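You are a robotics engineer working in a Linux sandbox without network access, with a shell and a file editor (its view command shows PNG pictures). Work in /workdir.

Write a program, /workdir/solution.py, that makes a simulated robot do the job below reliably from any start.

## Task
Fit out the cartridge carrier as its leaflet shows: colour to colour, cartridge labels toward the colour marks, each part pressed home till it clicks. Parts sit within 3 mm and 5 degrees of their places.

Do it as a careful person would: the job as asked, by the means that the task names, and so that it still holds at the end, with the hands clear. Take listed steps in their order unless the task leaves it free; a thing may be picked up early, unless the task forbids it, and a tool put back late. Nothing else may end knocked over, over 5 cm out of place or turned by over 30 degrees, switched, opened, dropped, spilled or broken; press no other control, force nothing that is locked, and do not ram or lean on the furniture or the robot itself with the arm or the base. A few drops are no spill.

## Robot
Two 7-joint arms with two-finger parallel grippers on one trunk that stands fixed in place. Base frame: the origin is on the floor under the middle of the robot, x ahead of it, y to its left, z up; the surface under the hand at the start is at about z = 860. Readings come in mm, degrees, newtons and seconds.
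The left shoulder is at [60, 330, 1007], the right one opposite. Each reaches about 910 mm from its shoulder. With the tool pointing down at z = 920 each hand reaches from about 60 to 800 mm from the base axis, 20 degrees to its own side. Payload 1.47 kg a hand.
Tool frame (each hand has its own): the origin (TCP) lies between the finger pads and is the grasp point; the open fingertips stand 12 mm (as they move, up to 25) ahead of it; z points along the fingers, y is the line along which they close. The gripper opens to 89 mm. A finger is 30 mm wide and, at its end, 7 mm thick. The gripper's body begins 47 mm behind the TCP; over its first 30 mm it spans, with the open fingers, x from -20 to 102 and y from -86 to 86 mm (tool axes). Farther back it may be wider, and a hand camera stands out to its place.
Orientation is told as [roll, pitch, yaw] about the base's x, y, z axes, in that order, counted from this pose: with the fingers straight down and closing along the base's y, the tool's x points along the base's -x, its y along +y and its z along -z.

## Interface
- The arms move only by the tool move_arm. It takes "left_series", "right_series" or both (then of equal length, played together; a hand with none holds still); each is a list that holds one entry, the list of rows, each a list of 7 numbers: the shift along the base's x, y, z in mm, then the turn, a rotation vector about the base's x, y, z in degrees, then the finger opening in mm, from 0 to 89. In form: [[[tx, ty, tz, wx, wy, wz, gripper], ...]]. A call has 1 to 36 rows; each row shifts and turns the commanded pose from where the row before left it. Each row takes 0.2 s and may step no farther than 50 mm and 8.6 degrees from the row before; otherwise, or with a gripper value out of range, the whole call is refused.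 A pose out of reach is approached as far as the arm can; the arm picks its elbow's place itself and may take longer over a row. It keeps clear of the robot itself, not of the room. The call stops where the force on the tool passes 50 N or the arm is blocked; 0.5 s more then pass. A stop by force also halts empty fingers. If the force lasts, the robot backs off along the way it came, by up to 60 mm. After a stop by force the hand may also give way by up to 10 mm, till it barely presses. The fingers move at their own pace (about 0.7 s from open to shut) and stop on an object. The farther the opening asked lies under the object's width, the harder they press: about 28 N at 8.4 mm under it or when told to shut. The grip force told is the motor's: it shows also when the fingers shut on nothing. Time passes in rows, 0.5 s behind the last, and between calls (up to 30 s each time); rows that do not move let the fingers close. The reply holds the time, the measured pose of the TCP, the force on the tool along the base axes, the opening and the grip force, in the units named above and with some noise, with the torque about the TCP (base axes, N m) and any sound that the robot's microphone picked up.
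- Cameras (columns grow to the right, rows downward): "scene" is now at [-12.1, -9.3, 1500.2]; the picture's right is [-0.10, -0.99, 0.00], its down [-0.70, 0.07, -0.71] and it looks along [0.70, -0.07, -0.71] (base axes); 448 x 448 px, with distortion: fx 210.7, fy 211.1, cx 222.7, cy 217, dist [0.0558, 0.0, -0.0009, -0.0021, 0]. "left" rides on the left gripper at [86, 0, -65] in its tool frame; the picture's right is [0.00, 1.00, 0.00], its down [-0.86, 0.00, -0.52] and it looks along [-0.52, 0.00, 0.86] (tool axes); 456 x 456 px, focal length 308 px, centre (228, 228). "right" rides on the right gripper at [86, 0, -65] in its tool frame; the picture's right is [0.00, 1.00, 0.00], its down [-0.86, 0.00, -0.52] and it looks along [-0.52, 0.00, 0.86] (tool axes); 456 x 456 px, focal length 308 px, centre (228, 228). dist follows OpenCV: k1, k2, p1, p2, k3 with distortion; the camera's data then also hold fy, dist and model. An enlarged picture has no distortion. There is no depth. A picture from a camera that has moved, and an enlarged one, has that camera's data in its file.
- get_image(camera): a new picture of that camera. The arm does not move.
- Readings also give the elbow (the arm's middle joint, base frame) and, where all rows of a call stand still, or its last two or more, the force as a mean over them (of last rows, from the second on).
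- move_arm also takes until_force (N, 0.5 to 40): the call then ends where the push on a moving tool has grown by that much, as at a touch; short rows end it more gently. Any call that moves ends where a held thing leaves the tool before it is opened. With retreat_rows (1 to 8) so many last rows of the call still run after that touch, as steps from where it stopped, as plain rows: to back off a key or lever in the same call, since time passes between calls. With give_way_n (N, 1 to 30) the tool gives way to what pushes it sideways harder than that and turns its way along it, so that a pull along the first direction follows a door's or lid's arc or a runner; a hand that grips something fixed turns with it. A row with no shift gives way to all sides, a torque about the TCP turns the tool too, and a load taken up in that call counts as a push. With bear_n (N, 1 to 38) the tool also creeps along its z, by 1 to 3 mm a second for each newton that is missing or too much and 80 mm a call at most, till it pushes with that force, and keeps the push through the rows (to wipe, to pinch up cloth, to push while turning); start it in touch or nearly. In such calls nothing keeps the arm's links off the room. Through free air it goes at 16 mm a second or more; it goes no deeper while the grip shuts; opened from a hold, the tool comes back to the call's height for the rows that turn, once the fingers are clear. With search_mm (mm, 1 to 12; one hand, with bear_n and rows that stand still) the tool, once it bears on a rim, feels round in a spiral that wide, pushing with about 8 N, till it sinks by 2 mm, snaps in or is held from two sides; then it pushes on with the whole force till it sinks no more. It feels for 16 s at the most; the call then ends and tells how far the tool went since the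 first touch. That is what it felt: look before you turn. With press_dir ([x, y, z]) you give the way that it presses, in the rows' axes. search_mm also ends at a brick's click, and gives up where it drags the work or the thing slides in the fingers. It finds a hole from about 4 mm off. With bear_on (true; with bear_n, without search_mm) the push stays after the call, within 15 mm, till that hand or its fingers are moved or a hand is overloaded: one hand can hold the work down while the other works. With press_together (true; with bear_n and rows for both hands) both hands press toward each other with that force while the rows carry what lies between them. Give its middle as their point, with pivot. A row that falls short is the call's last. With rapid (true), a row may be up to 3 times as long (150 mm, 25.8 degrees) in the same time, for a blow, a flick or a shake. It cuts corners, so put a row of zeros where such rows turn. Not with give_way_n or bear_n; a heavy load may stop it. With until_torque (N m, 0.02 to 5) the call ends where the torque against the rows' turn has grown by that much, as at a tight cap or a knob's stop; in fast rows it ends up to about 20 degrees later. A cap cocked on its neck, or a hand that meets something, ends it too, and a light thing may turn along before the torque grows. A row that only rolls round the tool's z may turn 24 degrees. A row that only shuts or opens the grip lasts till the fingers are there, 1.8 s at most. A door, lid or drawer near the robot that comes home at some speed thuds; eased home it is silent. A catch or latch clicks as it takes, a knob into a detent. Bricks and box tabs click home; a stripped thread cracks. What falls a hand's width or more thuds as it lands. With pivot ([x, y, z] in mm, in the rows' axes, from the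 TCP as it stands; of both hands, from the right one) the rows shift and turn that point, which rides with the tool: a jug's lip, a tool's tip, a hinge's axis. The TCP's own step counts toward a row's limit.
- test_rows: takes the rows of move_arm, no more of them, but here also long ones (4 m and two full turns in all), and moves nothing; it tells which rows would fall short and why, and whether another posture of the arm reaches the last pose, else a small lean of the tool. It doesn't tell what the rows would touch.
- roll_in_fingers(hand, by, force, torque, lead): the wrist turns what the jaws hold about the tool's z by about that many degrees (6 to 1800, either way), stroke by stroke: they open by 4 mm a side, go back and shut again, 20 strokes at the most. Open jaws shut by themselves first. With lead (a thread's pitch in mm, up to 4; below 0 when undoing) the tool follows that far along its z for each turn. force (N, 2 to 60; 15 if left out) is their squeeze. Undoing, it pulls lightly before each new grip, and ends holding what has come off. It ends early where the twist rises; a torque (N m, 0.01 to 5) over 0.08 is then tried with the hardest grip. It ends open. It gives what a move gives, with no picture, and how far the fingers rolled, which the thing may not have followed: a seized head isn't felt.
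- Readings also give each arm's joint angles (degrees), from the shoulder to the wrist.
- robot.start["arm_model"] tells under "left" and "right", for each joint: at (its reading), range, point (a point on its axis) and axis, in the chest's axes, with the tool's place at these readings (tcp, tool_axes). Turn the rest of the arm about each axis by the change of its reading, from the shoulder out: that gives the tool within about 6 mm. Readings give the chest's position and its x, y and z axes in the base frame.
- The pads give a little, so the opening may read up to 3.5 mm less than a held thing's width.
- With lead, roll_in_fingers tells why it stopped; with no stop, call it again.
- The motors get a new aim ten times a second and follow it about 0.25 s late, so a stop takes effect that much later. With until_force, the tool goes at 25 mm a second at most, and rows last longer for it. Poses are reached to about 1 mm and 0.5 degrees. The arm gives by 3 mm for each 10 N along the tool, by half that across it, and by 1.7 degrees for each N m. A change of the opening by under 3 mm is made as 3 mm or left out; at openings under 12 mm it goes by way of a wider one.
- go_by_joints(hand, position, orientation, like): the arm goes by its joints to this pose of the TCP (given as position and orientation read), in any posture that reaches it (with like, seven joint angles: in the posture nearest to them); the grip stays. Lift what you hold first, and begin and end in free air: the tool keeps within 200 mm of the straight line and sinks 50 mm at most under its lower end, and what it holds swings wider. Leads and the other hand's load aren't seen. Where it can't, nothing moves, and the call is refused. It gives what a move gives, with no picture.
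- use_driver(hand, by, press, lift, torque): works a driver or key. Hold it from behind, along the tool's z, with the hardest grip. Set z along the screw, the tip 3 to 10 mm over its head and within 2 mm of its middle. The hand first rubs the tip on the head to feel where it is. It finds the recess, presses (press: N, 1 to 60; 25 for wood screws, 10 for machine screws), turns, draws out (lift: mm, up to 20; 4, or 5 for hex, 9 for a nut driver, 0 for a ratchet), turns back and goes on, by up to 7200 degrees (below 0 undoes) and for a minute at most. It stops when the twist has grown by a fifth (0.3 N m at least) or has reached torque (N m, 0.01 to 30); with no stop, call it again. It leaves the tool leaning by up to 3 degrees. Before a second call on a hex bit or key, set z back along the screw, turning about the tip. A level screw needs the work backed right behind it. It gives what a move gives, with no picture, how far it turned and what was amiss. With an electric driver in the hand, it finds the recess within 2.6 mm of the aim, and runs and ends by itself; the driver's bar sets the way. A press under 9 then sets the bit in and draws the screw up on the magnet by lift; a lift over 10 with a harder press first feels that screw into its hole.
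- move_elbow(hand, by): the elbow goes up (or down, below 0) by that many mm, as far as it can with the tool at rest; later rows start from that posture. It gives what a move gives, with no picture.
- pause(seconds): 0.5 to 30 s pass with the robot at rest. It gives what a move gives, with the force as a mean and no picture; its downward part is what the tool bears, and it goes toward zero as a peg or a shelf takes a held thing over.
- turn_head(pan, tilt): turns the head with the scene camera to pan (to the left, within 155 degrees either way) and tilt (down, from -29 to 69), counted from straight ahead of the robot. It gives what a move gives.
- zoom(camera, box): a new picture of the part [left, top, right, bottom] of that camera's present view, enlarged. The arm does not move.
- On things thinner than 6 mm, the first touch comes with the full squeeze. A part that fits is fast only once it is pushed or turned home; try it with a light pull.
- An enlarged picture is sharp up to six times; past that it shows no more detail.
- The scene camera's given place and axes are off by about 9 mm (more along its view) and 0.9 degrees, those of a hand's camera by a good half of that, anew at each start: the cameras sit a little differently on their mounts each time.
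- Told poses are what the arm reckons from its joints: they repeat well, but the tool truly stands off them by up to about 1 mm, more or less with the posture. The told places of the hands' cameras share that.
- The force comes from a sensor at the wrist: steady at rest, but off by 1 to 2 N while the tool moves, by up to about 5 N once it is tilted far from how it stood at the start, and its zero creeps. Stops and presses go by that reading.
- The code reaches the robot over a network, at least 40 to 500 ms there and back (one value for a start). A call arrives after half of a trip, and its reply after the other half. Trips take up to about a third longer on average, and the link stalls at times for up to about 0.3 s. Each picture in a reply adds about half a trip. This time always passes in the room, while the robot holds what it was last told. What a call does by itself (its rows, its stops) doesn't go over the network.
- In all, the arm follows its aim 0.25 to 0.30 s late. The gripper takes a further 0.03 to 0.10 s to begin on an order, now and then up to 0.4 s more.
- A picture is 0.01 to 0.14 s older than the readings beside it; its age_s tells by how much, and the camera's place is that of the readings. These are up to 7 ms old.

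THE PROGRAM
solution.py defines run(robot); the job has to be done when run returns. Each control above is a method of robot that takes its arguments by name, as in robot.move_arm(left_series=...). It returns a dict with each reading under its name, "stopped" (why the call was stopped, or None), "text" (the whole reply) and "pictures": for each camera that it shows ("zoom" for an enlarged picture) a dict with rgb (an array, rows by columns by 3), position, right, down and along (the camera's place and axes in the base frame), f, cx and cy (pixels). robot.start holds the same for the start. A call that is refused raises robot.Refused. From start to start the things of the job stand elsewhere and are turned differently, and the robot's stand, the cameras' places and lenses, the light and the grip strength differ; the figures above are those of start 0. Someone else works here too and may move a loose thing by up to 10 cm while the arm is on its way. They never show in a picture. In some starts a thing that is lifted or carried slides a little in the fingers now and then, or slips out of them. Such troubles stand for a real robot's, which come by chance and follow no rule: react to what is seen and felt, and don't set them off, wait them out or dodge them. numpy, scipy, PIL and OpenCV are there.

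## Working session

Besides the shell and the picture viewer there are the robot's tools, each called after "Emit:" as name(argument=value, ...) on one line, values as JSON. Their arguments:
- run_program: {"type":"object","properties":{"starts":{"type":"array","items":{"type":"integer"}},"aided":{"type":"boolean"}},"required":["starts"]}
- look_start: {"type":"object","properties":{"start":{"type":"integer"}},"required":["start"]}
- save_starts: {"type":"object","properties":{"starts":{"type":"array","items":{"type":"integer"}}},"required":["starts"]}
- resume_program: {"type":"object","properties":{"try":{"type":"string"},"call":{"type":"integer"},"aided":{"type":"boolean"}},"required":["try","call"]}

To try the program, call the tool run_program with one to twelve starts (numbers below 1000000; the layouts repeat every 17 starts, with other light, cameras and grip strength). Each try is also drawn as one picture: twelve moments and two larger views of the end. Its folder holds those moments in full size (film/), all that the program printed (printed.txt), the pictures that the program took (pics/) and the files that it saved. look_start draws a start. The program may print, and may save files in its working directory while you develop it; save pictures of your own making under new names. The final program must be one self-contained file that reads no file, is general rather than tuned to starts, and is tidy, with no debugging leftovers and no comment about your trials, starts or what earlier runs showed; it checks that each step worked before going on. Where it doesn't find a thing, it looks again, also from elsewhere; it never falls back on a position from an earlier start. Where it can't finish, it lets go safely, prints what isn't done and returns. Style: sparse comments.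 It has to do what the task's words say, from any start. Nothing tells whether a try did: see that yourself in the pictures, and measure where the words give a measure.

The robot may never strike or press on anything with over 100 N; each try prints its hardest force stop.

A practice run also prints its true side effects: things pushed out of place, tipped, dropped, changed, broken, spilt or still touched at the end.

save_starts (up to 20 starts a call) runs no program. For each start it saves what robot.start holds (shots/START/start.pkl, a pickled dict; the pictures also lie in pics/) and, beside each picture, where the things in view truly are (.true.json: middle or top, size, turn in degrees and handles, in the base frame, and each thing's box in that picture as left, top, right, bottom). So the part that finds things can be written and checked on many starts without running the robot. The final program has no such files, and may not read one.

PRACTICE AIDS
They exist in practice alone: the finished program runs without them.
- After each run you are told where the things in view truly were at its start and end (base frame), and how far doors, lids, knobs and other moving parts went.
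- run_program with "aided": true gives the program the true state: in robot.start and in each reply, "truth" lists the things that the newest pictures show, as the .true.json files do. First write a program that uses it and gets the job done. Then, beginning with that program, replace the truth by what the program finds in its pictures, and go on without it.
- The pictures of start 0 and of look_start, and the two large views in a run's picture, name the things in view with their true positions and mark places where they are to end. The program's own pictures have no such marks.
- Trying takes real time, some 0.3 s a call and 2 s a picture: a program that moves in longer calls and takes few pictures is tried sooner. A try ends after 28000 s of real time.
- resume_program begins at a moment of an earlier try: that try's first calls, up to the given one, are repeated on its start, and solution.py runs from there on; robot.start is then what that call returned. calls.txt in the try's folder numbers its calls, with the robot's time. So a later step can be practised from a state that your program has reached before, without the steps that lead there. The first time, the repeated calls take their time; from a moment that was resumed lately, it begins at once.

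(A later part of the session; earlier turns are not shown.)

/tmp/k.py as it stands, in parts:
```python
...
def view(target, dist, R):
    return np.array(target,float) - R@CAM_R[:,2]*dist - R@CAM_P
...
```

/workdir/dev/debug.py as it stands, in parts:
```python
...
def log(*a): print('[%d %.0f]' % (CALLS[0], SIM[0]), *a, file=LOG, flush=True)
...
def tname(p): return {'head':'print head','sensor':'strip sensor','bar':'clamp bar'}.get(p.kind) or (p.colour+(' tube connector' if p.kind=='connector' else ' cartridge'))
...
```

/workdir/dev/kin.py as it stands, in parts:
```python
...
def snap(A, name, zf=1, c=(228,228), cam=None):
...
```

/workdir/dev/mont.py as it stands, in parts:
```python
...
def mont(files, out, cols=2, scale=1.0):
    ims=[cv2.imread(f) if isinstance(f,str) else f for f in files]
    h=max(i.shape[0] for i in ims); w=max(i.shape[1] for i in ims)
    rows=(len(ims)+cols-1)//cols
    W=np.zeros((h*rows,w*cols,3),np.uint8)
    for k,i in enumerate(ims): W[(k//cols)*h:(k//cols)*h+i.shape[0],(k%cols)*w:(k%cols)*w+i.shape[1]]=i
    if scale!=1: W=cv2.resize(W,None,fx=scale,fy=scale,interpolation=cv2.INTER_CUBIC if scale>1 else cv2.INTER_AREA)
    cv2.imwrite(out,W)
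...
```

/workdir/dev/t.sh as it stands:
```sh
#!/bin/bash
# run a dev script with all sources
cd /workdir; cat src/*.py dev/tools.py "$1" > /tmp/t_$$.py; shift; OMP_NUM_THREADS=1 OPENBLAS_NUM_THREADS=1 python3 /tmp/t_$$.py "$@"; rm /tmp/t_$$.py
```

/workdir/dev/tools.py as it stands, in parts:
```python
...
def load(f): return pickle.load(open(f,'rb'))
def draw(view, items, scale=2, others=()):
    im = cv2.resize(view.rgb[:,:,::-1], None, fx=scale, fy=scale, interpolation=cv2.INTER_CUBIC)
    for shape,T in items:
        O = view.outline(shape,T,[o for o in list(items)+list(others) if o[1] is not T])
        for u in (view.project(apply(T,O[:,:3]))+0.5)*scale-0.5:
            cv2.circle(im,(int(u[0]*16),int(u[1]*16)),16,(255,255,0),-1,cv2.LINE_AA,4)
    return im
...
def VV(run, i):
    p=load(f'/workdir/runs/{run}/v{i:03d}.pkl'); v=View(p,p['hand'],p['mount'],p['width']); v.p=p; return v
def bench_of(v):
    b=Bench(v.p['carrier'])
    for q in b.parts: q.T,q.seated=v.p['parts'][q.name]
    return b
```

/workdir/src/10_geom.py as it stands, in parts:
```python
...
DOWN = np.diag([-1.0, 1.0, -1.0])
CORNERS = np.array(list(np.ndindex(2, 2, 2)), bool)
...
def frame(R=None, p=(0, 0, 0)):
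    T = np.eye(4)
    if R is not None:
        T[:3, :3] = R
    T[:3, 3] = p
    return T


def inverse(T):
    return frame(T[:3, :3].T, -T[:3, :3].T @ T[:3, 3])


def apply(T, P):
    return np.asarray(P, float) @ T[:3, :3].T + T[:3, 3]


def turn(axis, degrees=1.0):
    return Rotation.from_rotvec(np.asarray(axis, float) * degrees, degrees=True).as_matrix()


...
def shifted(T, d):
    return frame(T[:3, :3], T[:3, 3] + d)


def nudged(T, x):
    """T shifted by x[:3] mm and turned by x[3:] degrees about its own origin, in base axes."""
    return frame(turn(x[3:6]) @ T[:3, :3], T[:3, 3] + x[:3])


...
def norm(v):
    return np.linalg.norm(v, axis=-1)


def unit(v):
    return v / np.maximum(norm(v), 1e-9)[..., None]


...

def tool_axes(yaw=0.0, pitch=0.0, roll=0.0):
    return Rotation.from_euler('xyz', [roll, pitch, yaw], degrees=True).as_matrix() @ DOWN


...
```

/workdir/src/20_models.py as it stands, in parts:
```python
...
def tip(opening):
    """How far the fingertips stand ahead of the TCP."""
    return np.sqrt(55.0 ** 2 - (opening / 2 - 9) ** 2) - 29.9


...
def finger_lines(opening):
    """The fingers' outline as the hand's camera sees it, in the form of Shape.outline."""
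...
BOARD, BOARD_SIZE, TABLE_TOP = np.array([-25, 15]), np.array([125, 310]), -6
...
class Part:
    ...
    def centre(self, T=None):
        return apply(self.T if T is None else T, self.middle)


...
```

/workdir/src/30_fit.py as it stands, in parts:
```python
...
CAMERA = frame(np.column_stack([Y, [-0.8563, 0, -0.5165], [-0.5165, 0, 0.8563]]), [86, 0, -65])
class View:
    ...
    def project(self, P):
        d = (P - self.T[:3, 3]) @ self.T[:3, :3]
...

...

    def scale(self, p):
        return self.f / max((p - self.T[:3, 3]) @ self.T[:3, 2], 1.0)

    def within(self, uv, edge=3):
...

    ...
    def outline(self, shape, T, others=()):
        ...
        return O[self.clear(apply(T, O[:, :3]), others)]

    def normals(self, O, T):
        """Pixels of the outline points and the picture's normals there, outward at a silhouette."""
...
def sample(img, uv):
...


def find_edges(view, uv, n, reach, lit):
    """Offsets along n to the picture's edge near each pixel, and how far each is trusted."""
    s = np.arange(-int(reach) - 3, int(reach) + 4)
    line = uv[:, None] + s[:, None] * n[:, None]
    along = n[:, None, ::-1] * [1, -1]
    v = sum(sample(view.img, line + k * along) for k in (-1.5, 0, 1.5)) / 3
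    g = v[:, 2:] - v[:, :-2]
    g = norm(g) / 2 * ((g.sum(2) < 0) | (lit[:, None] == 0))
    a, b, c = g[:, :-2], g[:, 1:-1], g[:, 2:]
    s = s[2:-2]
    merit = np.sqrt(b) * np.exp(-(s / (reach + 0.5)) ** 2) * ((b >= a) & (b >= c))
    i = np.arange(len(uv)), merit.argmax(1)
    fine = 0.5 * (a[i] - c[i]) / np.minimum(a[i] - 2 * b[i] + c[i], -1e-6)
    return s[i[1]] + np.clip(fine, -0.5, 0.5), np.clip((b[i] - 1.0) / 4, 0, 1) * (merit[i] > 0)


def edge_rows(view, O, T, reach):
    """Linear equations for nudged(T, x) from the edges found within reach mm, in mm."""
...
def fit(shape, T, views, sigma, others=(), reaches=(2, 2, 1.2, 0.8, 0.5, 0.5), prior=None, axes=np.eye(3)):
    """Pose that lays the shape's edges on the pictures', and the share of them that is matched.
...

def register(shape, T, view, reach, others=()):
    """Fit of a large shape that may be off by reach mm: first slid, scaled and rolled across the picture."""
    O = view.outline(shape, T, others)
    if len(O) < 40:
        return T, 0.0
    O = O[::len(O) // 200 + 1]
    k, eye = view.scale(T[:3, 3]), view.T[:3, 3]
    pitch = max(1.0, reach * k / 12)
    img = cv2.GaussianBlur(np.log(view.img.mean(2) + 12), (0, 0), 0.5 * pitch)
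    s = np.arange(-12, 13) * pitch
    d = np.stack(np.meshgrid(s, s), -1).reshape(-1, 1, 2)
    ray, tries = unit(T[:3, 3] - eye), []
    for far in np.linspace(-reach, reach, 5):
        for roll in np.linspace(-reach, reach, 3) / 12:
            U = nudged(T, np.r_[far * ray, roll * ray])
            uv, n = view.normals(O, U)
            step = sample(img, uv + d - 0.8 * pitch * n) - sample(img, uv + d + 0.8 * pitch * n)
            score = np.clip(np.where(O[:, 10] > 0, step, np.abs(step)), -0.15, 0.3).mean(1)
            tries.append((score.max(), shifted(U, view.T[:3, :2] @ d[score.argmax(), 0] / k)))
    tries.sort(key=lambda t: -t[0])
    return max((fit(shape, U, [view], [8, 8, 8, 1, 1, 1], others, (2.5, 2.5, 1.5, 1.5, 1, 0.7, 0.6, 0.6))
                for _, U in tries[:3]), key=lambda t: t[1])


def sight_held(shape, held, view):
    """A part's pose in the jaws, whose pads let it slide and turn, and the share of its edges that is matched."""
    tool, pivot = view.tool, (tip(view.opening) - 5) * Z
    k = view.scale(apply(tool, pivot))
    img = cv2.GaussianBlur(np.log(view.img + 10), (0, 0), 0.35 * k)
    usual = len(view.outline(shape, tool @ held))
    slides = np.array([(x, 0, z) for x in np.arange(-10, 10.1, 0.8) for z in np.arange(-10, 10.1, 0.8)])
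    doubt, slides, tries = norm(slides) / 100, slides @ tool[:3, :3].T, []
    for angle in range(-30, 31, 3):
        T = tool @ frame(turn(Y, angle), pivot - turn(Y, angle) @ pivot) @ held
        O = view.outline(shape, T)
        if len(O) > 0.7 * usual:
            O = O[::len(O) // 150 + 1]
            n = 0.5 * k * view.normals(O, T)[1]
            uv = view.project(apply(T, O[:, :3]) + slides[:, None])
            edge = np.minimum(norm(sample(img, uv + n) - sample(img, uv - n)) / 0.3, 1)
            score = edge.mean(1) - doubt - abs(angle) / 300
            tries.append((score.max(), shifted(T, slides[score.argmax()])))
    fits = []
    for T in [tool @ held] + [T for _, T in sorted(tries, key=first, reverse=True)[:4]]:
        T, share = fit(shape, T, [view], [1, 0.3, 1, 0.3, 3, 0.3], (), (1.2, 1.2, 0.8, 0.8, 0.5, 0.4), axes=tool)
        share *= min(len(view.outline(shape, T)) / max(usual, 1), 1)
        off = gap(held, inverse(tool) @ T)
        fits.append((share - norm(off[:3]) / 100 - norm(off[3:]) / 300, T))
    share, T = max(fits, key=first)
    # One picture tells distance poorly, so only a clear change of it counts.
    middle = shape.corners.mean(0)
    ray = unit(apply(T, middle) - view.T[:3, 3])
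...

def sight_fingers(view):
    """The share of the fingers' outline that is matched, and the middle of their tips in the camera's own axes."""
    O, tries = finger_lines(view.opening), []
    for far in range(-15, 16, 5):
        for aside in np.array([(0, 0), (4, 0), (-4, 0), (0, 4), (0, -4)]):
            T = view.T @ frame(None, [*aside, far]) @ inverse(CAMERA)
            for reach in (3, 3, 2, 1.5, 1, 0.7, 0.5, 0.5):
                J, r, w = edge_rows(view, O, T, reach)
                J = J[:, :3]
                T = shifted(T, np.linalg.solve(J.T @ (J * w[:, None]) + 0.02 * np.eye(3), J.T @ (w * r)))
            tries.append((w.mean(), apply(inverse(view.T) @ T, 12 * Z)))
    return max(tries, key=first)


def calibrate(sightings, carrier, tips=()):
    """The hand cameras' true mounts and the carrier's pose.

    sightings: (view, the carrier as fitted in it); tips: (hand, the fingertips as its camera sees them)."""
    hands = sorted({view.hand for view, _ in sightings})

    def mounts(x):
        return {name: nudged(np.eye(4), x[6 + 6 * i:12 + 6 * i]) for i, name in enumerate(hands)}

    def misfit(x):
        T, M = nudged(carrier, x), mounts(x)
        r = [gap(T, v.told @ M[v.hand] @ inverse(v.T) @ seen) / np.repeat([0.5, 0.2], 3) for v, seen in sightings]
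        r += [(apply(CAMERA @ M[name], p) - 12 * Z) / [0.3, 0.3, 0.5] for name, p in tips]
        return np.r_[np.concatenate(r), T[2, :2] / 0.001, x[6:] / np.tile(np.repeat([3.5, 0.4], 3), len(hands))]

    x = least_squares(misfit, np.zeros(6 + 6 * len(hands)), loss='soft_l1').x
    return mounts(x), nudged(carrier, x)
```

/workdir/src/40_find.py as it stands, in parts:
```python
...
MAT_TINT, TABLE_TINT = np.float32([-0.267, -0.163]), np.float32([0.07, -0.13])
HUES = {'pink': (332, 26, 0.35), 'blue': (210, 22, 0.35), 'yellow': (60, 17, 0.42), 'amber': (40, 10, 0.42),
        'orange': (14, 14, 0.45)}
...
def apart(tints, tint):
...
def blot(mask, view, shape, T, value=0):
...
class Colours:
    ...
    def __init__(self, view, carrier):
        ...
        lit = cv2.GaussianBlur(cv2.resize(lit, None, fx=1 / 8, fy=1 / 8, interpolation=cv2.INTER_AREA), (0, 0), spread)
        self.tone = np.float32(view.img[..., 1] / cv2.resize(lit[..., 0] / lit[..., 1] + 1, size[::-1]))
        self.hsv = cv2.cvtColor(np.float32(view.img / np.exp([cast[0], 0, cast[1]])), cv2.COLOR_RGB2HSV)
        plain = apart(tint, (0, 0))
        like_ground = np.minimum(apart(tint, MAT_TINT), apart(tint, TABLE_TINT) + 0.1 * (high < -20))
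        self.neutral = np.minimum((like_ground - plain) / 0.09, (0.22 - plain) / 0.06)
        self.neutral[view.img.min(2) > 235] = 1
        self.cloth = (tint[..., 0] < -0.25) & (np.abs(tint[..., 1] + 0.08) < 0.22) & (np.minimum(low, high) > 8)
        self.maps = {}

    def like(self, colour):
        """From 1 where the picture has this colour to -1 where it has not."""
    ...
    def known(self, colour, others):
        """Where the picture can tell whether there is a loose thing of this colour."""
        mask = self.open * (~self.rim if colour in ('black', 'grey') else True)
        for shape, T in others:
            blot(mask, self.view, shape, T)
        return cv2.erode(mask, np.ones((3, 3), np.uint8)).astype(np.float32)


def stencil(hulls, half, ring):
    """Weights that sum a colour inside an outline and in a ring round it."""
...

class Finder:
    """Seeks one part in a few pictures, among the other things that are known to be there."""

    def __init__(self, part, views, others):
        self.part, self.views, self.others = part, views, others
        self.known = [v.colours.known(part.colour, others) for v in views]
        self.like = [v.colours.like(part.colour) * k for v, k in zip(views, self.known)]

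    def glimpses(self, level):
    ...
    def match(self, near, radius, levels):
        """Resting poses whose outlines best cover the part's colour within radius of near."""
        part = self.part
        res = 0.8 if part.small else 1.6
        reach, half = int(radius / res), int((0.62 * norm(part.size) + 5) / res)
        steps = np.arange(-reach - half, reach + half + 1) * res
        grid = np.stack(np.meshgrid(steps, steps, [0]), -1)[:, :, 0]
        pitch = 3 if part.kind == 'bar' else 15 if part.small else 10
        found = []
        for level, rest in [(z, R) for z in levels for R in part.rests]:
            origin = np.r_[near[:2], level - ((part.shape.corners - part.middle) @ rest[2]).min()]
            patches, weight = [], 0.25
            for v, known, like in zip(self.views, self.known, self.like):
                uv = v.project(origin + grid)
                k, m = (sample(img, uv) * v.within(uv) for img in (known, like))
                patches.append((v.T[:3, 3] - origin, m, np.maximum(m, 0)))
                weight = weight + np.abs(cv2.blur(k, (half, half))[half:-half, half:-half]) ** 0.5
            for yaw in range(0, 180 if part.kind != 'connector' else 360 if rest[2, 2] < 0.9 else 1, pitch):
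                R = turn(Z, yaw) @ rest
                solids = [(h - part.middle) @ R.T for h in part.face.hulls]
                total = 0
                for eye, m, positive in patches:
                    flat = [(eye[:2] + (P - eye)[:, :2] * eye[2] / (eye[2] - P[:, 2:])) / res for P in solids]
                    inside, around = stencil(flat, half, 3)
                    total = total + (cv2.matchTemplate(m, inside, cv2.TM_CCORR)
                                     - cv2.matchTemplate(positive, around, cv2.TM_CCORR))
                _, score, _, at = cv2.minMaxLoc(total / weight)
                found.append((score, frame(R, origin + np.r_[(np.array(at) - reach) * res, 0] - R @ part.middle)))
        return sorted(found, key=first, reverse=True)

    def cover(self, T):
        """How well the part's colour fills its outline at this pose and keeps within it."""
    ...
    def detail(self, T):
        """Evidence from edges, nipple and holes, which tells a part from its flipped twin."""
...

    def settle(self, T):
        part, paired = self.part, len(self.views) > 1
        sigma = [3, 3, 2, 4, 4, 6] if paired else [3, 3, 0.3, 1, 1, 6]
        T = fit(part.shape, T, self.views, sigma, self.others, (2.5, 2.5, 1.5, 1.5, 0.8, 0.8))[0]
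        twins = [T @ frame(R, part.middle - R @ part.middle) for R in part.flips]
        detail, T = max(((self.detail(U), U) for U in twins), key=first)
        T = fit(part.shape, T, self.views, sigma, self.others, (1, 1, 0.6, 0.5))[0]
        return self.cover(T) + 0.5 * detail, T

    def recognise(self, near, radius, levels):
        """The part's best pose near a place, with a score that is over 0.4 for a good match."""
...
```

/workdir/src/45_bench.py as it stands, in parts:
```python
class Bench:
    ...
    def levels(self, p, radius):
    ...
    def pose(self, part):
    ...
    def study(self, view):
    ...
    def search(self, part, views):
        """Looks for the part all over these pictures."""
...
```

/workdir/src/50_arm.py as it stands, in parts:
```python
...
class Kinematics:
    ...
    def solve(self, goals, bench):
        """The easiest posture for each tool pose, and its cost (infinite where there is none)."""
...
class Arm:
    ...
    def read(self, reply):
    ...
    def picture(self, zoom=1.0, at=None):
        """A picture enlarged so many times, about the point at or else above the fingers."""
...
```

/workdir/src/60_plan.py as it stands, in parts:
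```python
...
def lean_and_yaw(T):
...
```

View /workdir/m.png

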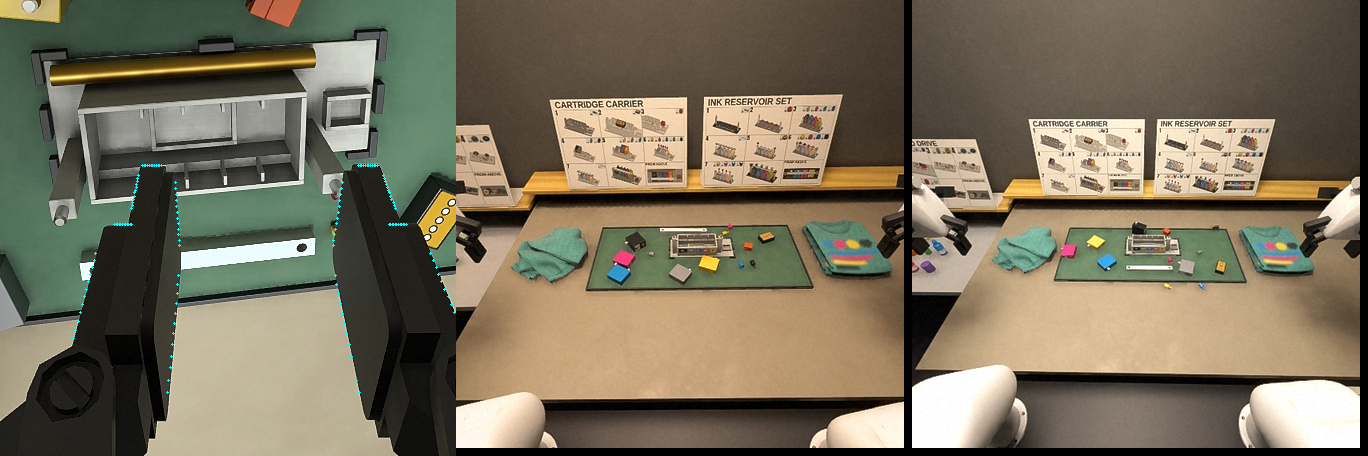

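```bash
cd /workdir; ls shots | tr '\n' ' '; cat runs/014_start1/pics/006_zoom.json | head -c 600; echo; python3 - <<'E'
import re
s=open('src/30_fit.py').read()
a=s.index('def sight_fingers'); b=s.index('def calibrate')
s=s[:a]+'''def sight_fingers(view):
    """The share of the fingers' outline that is matched, and the middle of their tips in the camera's own axes."""
    O, tries, fits = finger_lines(view.opening), [], []
    img = cv2.GaussianBlur(np.log(view.img.mean(2) + 12), (0, 0), 2)
    aside = square(np.arange(-18, 18, 0.8)).reshape(-1, 3) @ view.T[:3, :3].T
    for far in range(-30, 31, 3):
        T = view.T @ frame(None, far * Z) @ inverse(CAMERA)
        n = 3 * view.normals(O, T)[1]
        uv = view.project(apply(T, O[:, :3]) + aside[:, None])
        score = np.clip(sample(img, uv - n) - sample(img, uv + n), -0.3, 0.5).mean(1)
        tries.append((score.max(), shifted(T, aside[score.argmax()])))
    for _, T in sorted(tries, key=first, reverse=True)[:5]:
        for reach in (2, 1.5, 1.5, 1, 0.7, 0.5, 0.5):
            J, r, w = edge_rows(view, O, T, reach)
            J = J[:, :3]
            T = shifted(T, np.linalg.solve(J.T @ (J * w[:, None]) + 0.02 * np.eye(3), J.T @ (w * r)))
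        fits.append((w.mean(), apply(inverse(view.T) @ T, 12 * Z)))
    return max(fits, key=first)


'''+s[b:]
open('src/30_fit.py','w').write(s)
s=open('src/10_geom.py').read()
s=s.replace('''def tool_axes(''','''def square(xs, ys=None, z=0):
    """A level grid of points, rows along y."""
    return np.stack(np.meshgrid(xs, xs if ys is None else ys, [z]), -1)[:, :, 0]


def tool_axes(''')
open('src/10_geom.py','w').write(s)
s=open('src/40_find.py').read()
s=s.replace("grid = np.stack(np.meshgrid(steps, steps, [0]), -1)[:, :, 0]","grid = square(steps)")
s=s.replace('''class Finder:''','''def sight_board(view, height):
    """How well the green board shows in the head camera's picture, and its pose."""
    res, half = 6, 62
    grid = square(np.arange(-50, 1250, res), np.arange(-800, 800, res), height)
    uv = view.project(grid)
    tint = sample(np.log(view.img[..., ::2] + 8) - np.log(view.img[..., 1:2] + 8), uv)
    table = np.median(tint[view.within(uv) & (norm(grid - [480, 0, height]) < 420) & (grid[..., 0] > 240)], 0)
    green = np.clip(2 - apart(tint - table, MAT_TINT - TABLE_TINT) / 0.1, 0, 1) * view.within(uv)
    found = []
    for yaw in range(-90, 90, 2):
        corners = np.where(CORNERS[::2, :2], 1, -1) * BOARD_SIZE @ turn(Z, yaw)[:2, :2].T
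        inside, around = stencil([corners / res], half, 4)
        _, score, _, at = cv2.minMaxLoc(cv2.matchTemplate(np.float32(green), inside - around, cv2.TM_CCORR))
        found.append((score, frame(turn(Z, yaw), grid[at[1] + half, at[0] + half])))
    return max(found, key=first)


class Finder:''')
open('src/40_find.py','w').write(s)
E
cat > /tmp/a.py <<'E'
def SV(f):
    j=json.load(open(f[:-3]+'json')); j=dict(j); j['rgb']=cv2.imread(f)[:,:,::-1].copy()
    return j
for f in sorted(glob.glob('runs/014*/pics/006_zoom.png')):
    v=View(SV(f),None,np.eye(4),0); t=time.time(); s,T=sight_board(v,866); print(f[5:16],'%.2f'%s,T[:2,3],lean_and_yaw(T@frame(DOWN))[1],'%.1f'%(time.time()-t))
for d in sorted(glob.glob('shots/*/start.pkl'))[:40]:
    v=View(load(d)['pictures']['scene'],None,np.eye(4),0); s,T=sight_board(v,866); print(d[6:-10],'%.2f'%s,T[:2,3],'%.0f'%lean_and_yaw(T@frame(DOWN))[1],end=' | ')
E
dev/t.sh /tmp/a.py
```

```text
0 1 10 11 12 13 14 15 16 2 3 4 5 6 7 8 9 {"position": [-11.6, -0.1, 1500.1], "right": [-0.0014, -1.0, 0.0], "down": [-0.7066, 0.001, -0.7076], "along": [0.7076, -0.001, -0.7066], "f": 274.1, "cx": 221.1, "cy": 240.5, "age_s": 0.126}
014_start0/ 0.59 [586. -98.] 0.0 0.3
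014_start1/ 0.58 [562. -62.] 0.0 0.3
014_start10 0.63 [514. -62.] 0.0 0.3
014_start13 0.64 [556. -56.] 0.0 0.3
014_start14 0.54 [ 622. -110.] 0.0 0.3
014_start2/ 0.65 [574. -56.] 0.0 0.4
014_start4/ 0.67 [550. -44.] 0.0 0.3
014_start5/ 0.66 [532. -68.] 0.0 0.3
014_start6/ 0.62 [538. -56.] 0.0 0.4
014_start8/ 0.66 [556. -44.] 2.0 0.3
0 0.62 [586. -98.] 0 | 1 0.53 [562. -68.] 2 | 10 0.56 [514. -56.] 0 | 11 0.57 [556. -56.] -2 | 12 0.55 [538. -50.] 0 | 13 0.60 [556. -62.] 0 | 14 0.49 [ 616. -104.] 0 | 15 0.57 [508. -68.] 0 | 16 0.55 [562. -68.] 0 | 2 0.59 [568. -62.] 0 | 3 0.61 [ 592. -110.] 0 | 4 0.58 [550. -38.] 0 | 5 0.61 [532. -62.] -2 | 6 0.57 [538. -56.] 0 | 7 0.59 [ 556. -104.] -2 | 8 0.64 [550. -44.] 2 | 9 0.62 [550. -44.] 0 | 
```

```bash
cd /workdir; cat > /tmp/a.py <<'E'
ims=[]
for i in range(9,19):
    v=VV('014_start14',i); b=bench_of(v); b.study(v)
    p=np.array([692,-269,876.]); uv=v.project(p)
    if v.within(uv,10):
        x,y=uv.astype(int); x0=max(x-50,0); y0=max(y-50,0)
        c=lambda im: cv2.resize(im[y0:y0+100,x0:x0+100],None,fx=3,fy=3,interpolation=cv2.INTER_CUBIC)
        ims+=[c(v.rgb[:,:,::-1]), c(cv2.cvtColor(np.uint8(v.colours.like('amber')*127+128),cv2.COLOR_GRAY2BGR))]
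        print(i,v.colours.hsv[y+3,x+3],v.colours.tone[y+3,x+3],v.colours.hsv[y-3,x-3])
for i in (40,41,42,43,44):
    v=VV('014_start0',i); b=bench_of(VV('014_start0',42 if i<43 else 45)); part=b.parts[2]
    ims.append(cv2.resize(draw(v,[(part.shape,part.T)],1),(300,300),interpolation=cv2.INTER_AREA))
mont(ims,'m.png',6)
E
dev/t.sh /tmp/a.py
```

```text
9 [ 28.56   0.09 150.46] 2.0834508 [ 38.19   0.78 148.81]
10 [205.72   0.07 262.94] 1.8367296 [206.68   0.07 262.84]
11 [ 37.96   0.45 209.18] 1.3836201 [ 40.59   0.59 209.6 ]
12 [ 39.25   0.47 230.8 ] 1.4474885 [ 40.52   0.65 176.65]
13 [ 39.6    0.38 239.76] 1.5618532 [ 39.33   0.52 142.53]
14 [ 40.12   0.54 173.14] 1.4097158 [ 41.82   0.78 195.45]
17 [27.43  0.36 12.73] 0.10259659 [32.    0.27 25.44]
18 [19.87  0.15 14.58] 0.10991234 [16.42  0.06 21.53]
```

View /workdir/m.png

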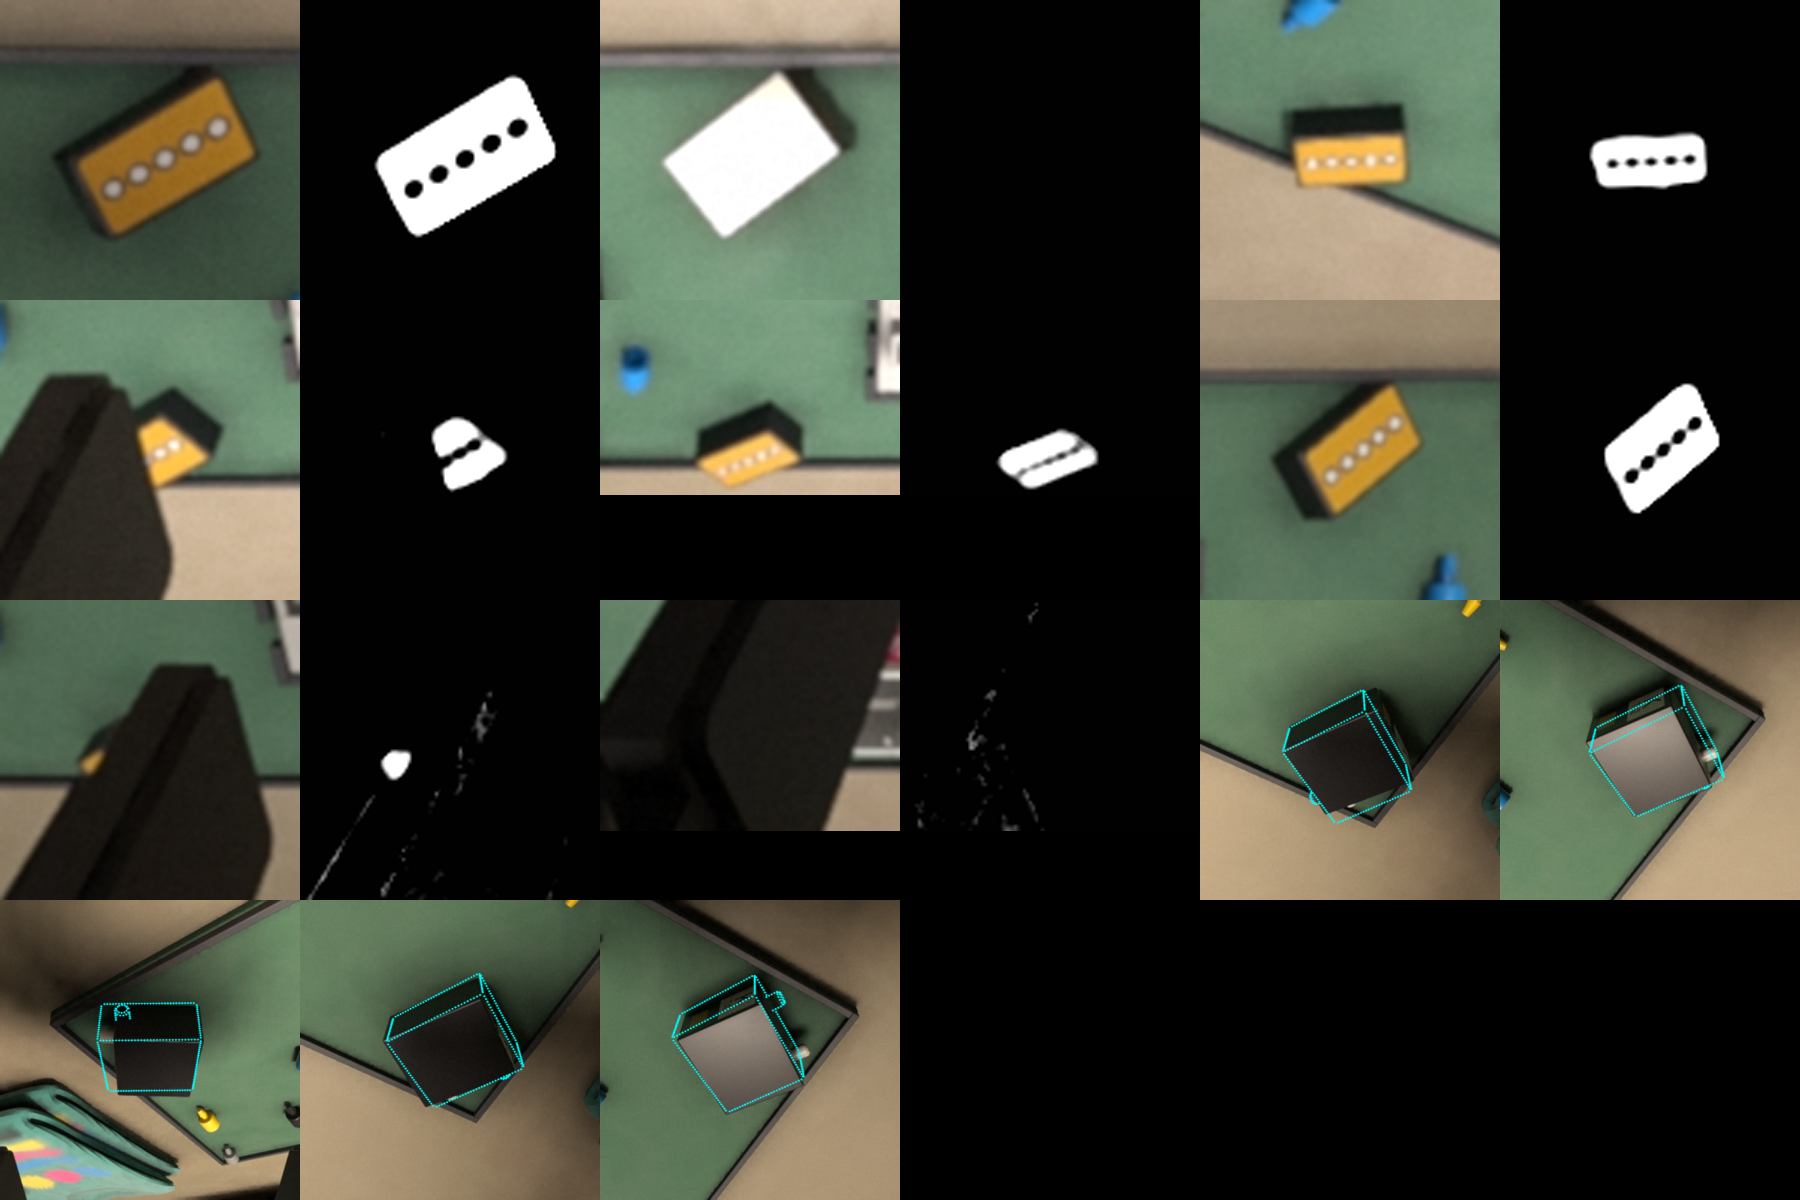

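```bash
cd /workdir; cat > /tmp/a.py <<'E'
v=VV('014_start0',41); th=v.p['truth']; th=th.get('things',th) if isinstance(th,dict) else th
for t in th:
    if 'black' in t['name']: print(t)
b=bench_of(v); part=b.parts[2]; views=[b.study(VV('014_start0',i)) for i in (40,41)]
p=part.centre(); f=Finder(part,views,b.around(p,part))
t=time.time(); M=f.match(p,20,b.levels(p,12)); print(time.time()-t)
for s,T in M[:12]:
    t=time.time(); sc,U=f.settle(T); print('%.2f'%s,part.centre(T),T[:3,2],T[:3,1],'-> %.2f cov %.2f det %.2f'%(sc,f.cover(U),f.detail(U)),part.centre(U),U[:3,2],'%.2f'%(time.time()-t))
E
dev/t.sh /tmp/a.py
```

```text
{'name': 'black cartridge', 'centre': [512.0, -371.0, 879.0], 'size': [26.0, 50.0, 52.0], 'yaw': 62.0, 'tilt': 90, 'foot_top_z': [866.0, 892.0]}
{'name': 'black tube connector', 'centre': [641.0, -317.0, 872.0], 'size': [13.0, 13.0, 25.0], 'yaw': -109.0, 'tilt': 94, 'foot_top_z': [864.0, 880.0]}
0.23331236839294434
0.57 [ 517.72 -368.8   878.78] [0.5  0.87 0.  ] [-0. -0.  1.] -> 0.47 cov 0.60 det -0.23 [ 517.76 -368.24  878.6 ] [-0.52 -0.85 -0.01] 0.22
0.55 [ 516.12 -367.2   878.78] [0.64 0.77 0.  ] [-0. -0.  1.] -> 0.65 cov 0.59 det 0.20 [ 515.85 -367.28  879.04] [-0.59 -0.81 -0.01] 0.18
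0.54 [ 512.92 -368.8   878.78] [ 0.87 -0.5   0.  ] [-0.  0.  1.] -> 0.49 cov 0.58 det -0.14 [ 512.8  -368.24  878.53] [-0.85  0.52 -0.04] 0.18
0.51 [ 519.32 -367.2   878.78] [0.34 0.94 0.  ] [-0. -0.  1.] -> 0.38 cov 0.55 det -0.32 [ 518.88 -367.24  878.13] [ 0.36  0.93 -0.02] 0.18
0.51 [ 512.92 -367.2   878.78] [ 0.77 -0.64  0.  ] [-0.  0.  1.] -> 0.48 cov 0.57 det -0.15 [ 512.43 -367.85  878.65] [-0.79  0.61 -0.02] 0.17
0.49 [ 516.12 -365.6   878.78] [0.77 0.64 0.  ] [-0. -0.  1.] -> 0.38 cov 0.51 det -0.25 [ 516.02 -365.7   879.09] [-0.77 -0.63  0.01] 0.17
0.49 [ 516.12 -367.2   878.78] [ 0.94 -0.34  0.  ] [-0.  0.  1.] -> 0.42 cov 0.52 det -0.20 [ 515.79 -367.1   878.65] [-0.93  0.36  0.01] 0.18
0.48 [ 519.32 -367.2   878.78] [0.17 0.98 0.  ] [-0. -0.  1.] -> 0.32 cov 0.50 det -0.35 [ 519.58 -367.18  879.54] [-0.17 -0.99  0.  ] 0.18
0.45 [ 517.72 -365.6   878.78] [ 0. -1.  0.] [0. 0. 1.] -> 0.31 cov 0.48 det -0.33 [ 517.57 -365.64  879.68] [0.01 1.   0.01] 0.18
0.44 [ 516.12 -365.6   878.78] [ 0.98 -0.17  0.  ] [-0.  0.  1.] -> 0.34 cov 0.47 det -0.25 [ 515.83 -365.32  878.28] [-0.98  0.18  0.01] 0.14
0.44 [ 514.52 -364.    878.78] [ 0.64 -0.77  0.  ] [-0.  0.  1.] -> 0.34 cov 0.46 det -0.23 [ 515.29 -363.95  880.11] [-0.66  0.75  0.04] 0.14
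0.42 [ 516.12 -364.    878.78] [0.87 0.5  0.  ] [-0. -0.  1.] -> 0.32 cov 0.44 det -0.22 [ 516.12 -363.45  878.56] [-0.87 -0.5  -0.02] 0.12
```

```bash
cd /workdir; python3 - <<'E'
s=open('src/30_fit.py').read()
s=s.replace('''    def scale(self, p):''','''    def softened(self, pixels):
        return cv2.GaussianBlur(np.log(self.img + 10), (0, 0), pixels)

    def scale(self, p):''')
s=s.replace('''def find_edges(''','''def contrast(view, img, O, T, slides, pixels):
    """For each slide of the outline, how much brighter each of its points is inside than outside, by colour."""
    n = pixels * view.normals(O, T)[1]
    uv = view.project(apply(T, O[:, :3]) + slides[:, None])
    return sample(img, uv - n) - sample(img, uv + n)


def find_edges(''')
a=s.index('def register'); b=s.index('    fits = []\n    for T in [tool @ held]')
s=s[:a]+'''def register(shape, T, view, reach, others=()):
    """Fit of a large shape that may be off by reach mm: first slid, scaled and rolled across the picture."""
    O = view.outline(shape, T, others)
    if len(O) < 40:
        return T, 0.0
    O = O[::len(O) // 200 + 1]
    pitch = min(reach / 10, 2.2)
    pixels = max(pitch * view.scale(T[:3, 3]), 1)
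    img, ray, tries = view.softened(0.5 * pixels).mean(2), unit(T[:3, 3] - view.T[:3, 3]), []
    slides = square(np.arange(-reach, reach + 0.1, pitch)).reshape(-1, 3) @ view.T[:3, :3].T
    for far in np.linspace(-1, 1, 3) * min(reach, 12):
        for roll in np.linspace(-1, 1, 3) * min(reach / 12, 2.5):
            U = nudged(T, np.r_[far * ray, roll * ray])
            step = contrast(view, img, O, U, slides, 0.8 * pixels)
            score = np.clip(np.where(O[:, 10] > 0, step, np.abs(step)), -0.15, 0.3).mean(1)
            tries.append((score.max(), shifted(U, slides[score.argmax()])))
    fits = [fit(shape, U, [view], [8, 8, 8, 1, 1, 1], others, (2.5, 2.5, 1.5, 1.5, 1, 0.7, 0.6, 0.6))
            for _, U in sorted(tries, key=first, reverse=True)[:3]]
    return max(fits, key=lambda t: t[1])


def sight_held(shape, held, view):
    """A part's pose in the jaws, whose pads let it slide and turn, and the share of its edges that is matched."""
    tool, pivot = view.tool, (tip(view.opening) - 5) * Z
    k = view.scale(apply(tool, pivot))
    img, usual, tries = view.softened(0.35 * k), len(view.outline(shape, tool @ held)), []
    slides = square(np.arange(-10, 10.1, 0.8)).reshape(-1, 3) @ tool[:3, [0, 2, 1]].T
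    for angle in range(-30, 31, 3):
        T = tool @ frame(turn(Y, angle), pivot - turn(Y, angle) @ pivot) @ held
        O = view.outline(shape, T)
        if len(O) > 0.7 * usual:
            edge = norm(contrast(view, img, O[::len(O) // 150 + 1], T, slides, 0.5 * k))
            score = np.minimum(edge / 0.3, 1).mean(1) - norm(slides) / 100 - abs(angle) / 300
            tries.append((score.max(), shifted(T, slides[score.argmax()])))
'''+s[b:]
s=s.replace('''    O, tries, fits = finger_lines(view.opening), [], []
    img = cv2.GaussianBlur(np.log(view.img.mean(2) + 12), (0, 0), 2)
''','''    O, img, tries, fits = finger_lines(view.opening), view.softened(2).mean(2), [], []
''').replace('''        n = 3 * view.normals(O, T)[1]
        uv = view.project(apply(T, O[:, :3]) + aside[:, None])
        score = np.clip(sample(img, uv - n) - sample(img, uv + n), -0.3, 0.5).mean(1)
''','''        score = np.clip(contrast(view, img, O, T, aside, 3), -0.3, 0.5).mean(1)
''')
open('src/30_fit.py','w').write(s)
s=open('src/40_find.py').read()
s=s.replace('''        self.maps = {}
''','''        self.glare = (self.tone > 1.55) & (self.hsv[..., 1] < 0.45)
        self.maps = {}
''')
s=s.replace('''        mask = self.open * (~self.rim if colour in ('black', 'grey') else True)
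        for shape, T in others:
            blot(mask, self.view, shape, T)
        return cv2.erode(mask, np.ones((3, 3), np.uint8)).astype(np.float32)
''','''        mask = self.open * (~self.rim if colour in ('black', 'grey') else True)
        for shape, T in others:
            blot(mask, self.view, shape, T)
        mask = cv2.erode(mask, np.ones((3, 3), np.uint8)).astype(np.float32)
        return mask * ~(self.glare & (self.like(colour) < 0)) if colour in HUES else mask
''')
s=s.replace('''    def settle(self, T):
        part, paired = self.part, len(self.views) > 1
''','''    def snap(self, T):
        """The pose slid and turned on the ground to where its edges show best."""
        part, middle, tries = self.part, self.part.centre(T), []
        reach = 2 if part.small else 5
        slides = square(np.linspace(-reach, reach, 9)).reshape(-1, 3)
        seen = [(v, O[::len(O) // 120 + 1], k, v.softened(0.5 * k)) for v in self.views
                for O, k in [(v.outline(part.shape, T, self.others), v.scale(middle) * reach / 5)] if len(O) > 8]
        for yaw in np.linspace(-1, 1, 11) * min(500 / part.size.max(), 15):
            U = frame(turn(Z, yaw), middle - turn(Z, yaw) @ middle) @ T
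            edges = [np.minimum(norm(contrast(v, img, O, U, slides, 0.8 * k)) / 0.4, 1).mean(1) for v, O, k, img in seen]
            score = sum(edges) / len(self.views) - norm(slides) / reach / 30 - abs(yaw) / 500
            tries.append((score.max(), shifted(U, slides[score.argmax()])))
        return max(tries, key=first)[1]

    def settle(self, T):
        part, paired, T = self.part, len(self.views) > 1, self.snap(T)
''')
open('src/40_find.py','w').write(s)
E
cat > dev/inspect_test.py <<'E'
import re
only=sys.argv[2] if len(sys.argv)>2 else ''
if 'nosnap' in sys.argv: Finder.snap=lambda s,T:T
rows=[]; seen=set()
for run in sorted(glob.glob('runs/'+sys.argv[1])):
    run=run[5:]; last=0; txt=open(f'runs/{run}/log.txt').read().splitlines()
    for n,l in enumerate(txt):
        m=re.search(r'inspect (\w+ \w+) True pic (\d+)',l)
        if not m or not re.search(only,m[1]): continue
        N=int(m[2]); vs=[VV(run,N-1),VV(run,N)]
        b=bench_of(vs[0]); part=next(p for p in b.parts if p.name==m[1]); p=part.centre()
        key=(run,m[1],*np.round(p/8))
        if key in seen: continue
        seen.add(key)
        th=vs[1].p['truth']
        if not th: continue
        th=th.get('things',th) if isinstance(th,dict) else th
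        t=[t for t in th if t['name']==tname(part)]
        if not t: continue
        t=t[0]
        for v in vs: b.study(v)
        f=Finder(part,vs,b.around(p,part)); t0=time.time()
        s,T=f.recognise(p,20,b.levels(p,12))
        if T is None: print(run,N,part.name,'NONE'); continue
        e=np.array(t['centre'])-apply(T,Z*part.size[2]/2); tilt=np.degrees(np.arccos(np.clip(T[2,2],-1,1)))
        rows.append((run,N,part.name,s,f.detail(T),e,tilt-t.get('tilt',0),time.time()-t0))
for run in sorted({r[0] for r in rows}):
    R=[r for r in rows if r[0]==run]; off=np.median([r[5] for r in R],0) if len(R)>4 else np.zeros(3)
    for r in R:
        if norm(r[5]-off)>2.2 or (abs(r[6])>4 and 'bar' not in r[2]) or r[3]<0.5 or r[4]<0: print(r[0],r[1],r[2],'s %.2f det %.2f'%r[3:5],r[5]-off,'%.0f'%r[6])
print(len(rows),'mean score %.3f det %.3f time %.2f'%tuple(np.mean([(r[3],r[4],r[7]) for r in rows],0)))
E
(dev/t.sh dev/inspect_test.py '01[24]*' '' nosnap > /tmp/o1 2>&1 &  dev/t.sh dev/inspect_test.py '01[24]*' > /tmp/o2 2>&1; wait); cat /tmp/o1 /tmp/o2
```

```text
012_start10 76 grey cartridge s 0.27 det 0.48 [-0.65  0.38  0.02] 0
012_start10 142 grey connector s 0.48 det 0.36 [ 0.   -0.14 -1.24] 0
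012_start6 140 grey connector s 0.33 det 0.31 [ 0.05  0.62 -1.42] 1
014_start0 41 black cartridge s 0.49 det -0.14 [ 4.01 -3.9   0.6 ] 2
014_start0 44 black cartridge s 0.49 det -0.23 [-2.73  2.38  0.43] 1
014_start0 58 grey cartridge s 0.20 det 0.39 [ 1.29 -0.54  0.7 ] 0
014_start0 72 pink cartridge s 1.06 det 0.62 [1.84 0.12 1.53] -0
148 mean score 0.884 det 0.421 time 0.46
012_start10 76 grey cartridge s 0.27 det 0.48 [-0.65  0.44  0.01] 0
012_start10 142 grey connector s 0.48 det 0.36 [ 0.   -0.09 -1.25] 0
012_start6 140 grey connector s 0.33 det 0.30 [ 0.07  0.61 -1.41] 1
014_start0 58 grey cartridge s 0.20 det 0.39 [ 1.29 -0.57  0.71] 0
014_start0 72 pink cartridge s 1.05 det 0.61 [1.87 0.09 1.54] -0
148 mean score 0.890 det 0.430 time 0.56
```

```bash
cd /workdir; cat > /tmp/a.py <<'E'
ims=[]
for run,N,name in (('014_start0',58,'grey cartridge'),('012_start10',76,'grey cartridge'),('012_start6',140,'grey connector'),('014_start8',48,'grey cartridge')):
    vs=[VV(run,N-1),VV(run,N)]; b=bench_of(VV(run,N+1)); part=next(p for p in b.parts if p.name==name); p=part.centre()
    for v in vs:
        b.study(v); f=Finder(part,[v],b.around(p,part))
        ins=blot(np.zeros(v.rgb.shape[:2],np.uint8),v,part.face,part.T,1)>0
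        print(run,N,'cover %.2f like %.2f tone65 %.2f'%(f.cover(part.T),f.like[0][ins].mean(),np.percentile(v.colours.tone[ins],65)))
        ims+=[v.rgb[:,:,::-1], cv2.cvtColor(np.uint8(f.like[0]*127+128),cv2.COLOR_GRAY2BGR)]
mont(ims,'m.png',4,0.6)
E
dev/t.sh /tmp/a.py
```

```text
014_start0 58 cover 0.04 like 0.14 tone65 0.84
014_start0 58 cover 0.01 like 0.03 tone65 0.89
012_start10 76 cover 0.03 like 0.03 tone65 1.18
012_start10 76 cover 0.06 like 0.13 tone65 0.87
012_start6 140 cover 0.15 like 0.39 tone65 0.77
012_start6 140 cover 0.30 like 0.38 tone65 1.02
014_start8 48 cover 0.63 like 0.79 tone65 1.41
014_start8 48 cover -0.08 like -0.10 tone65 1.04
```

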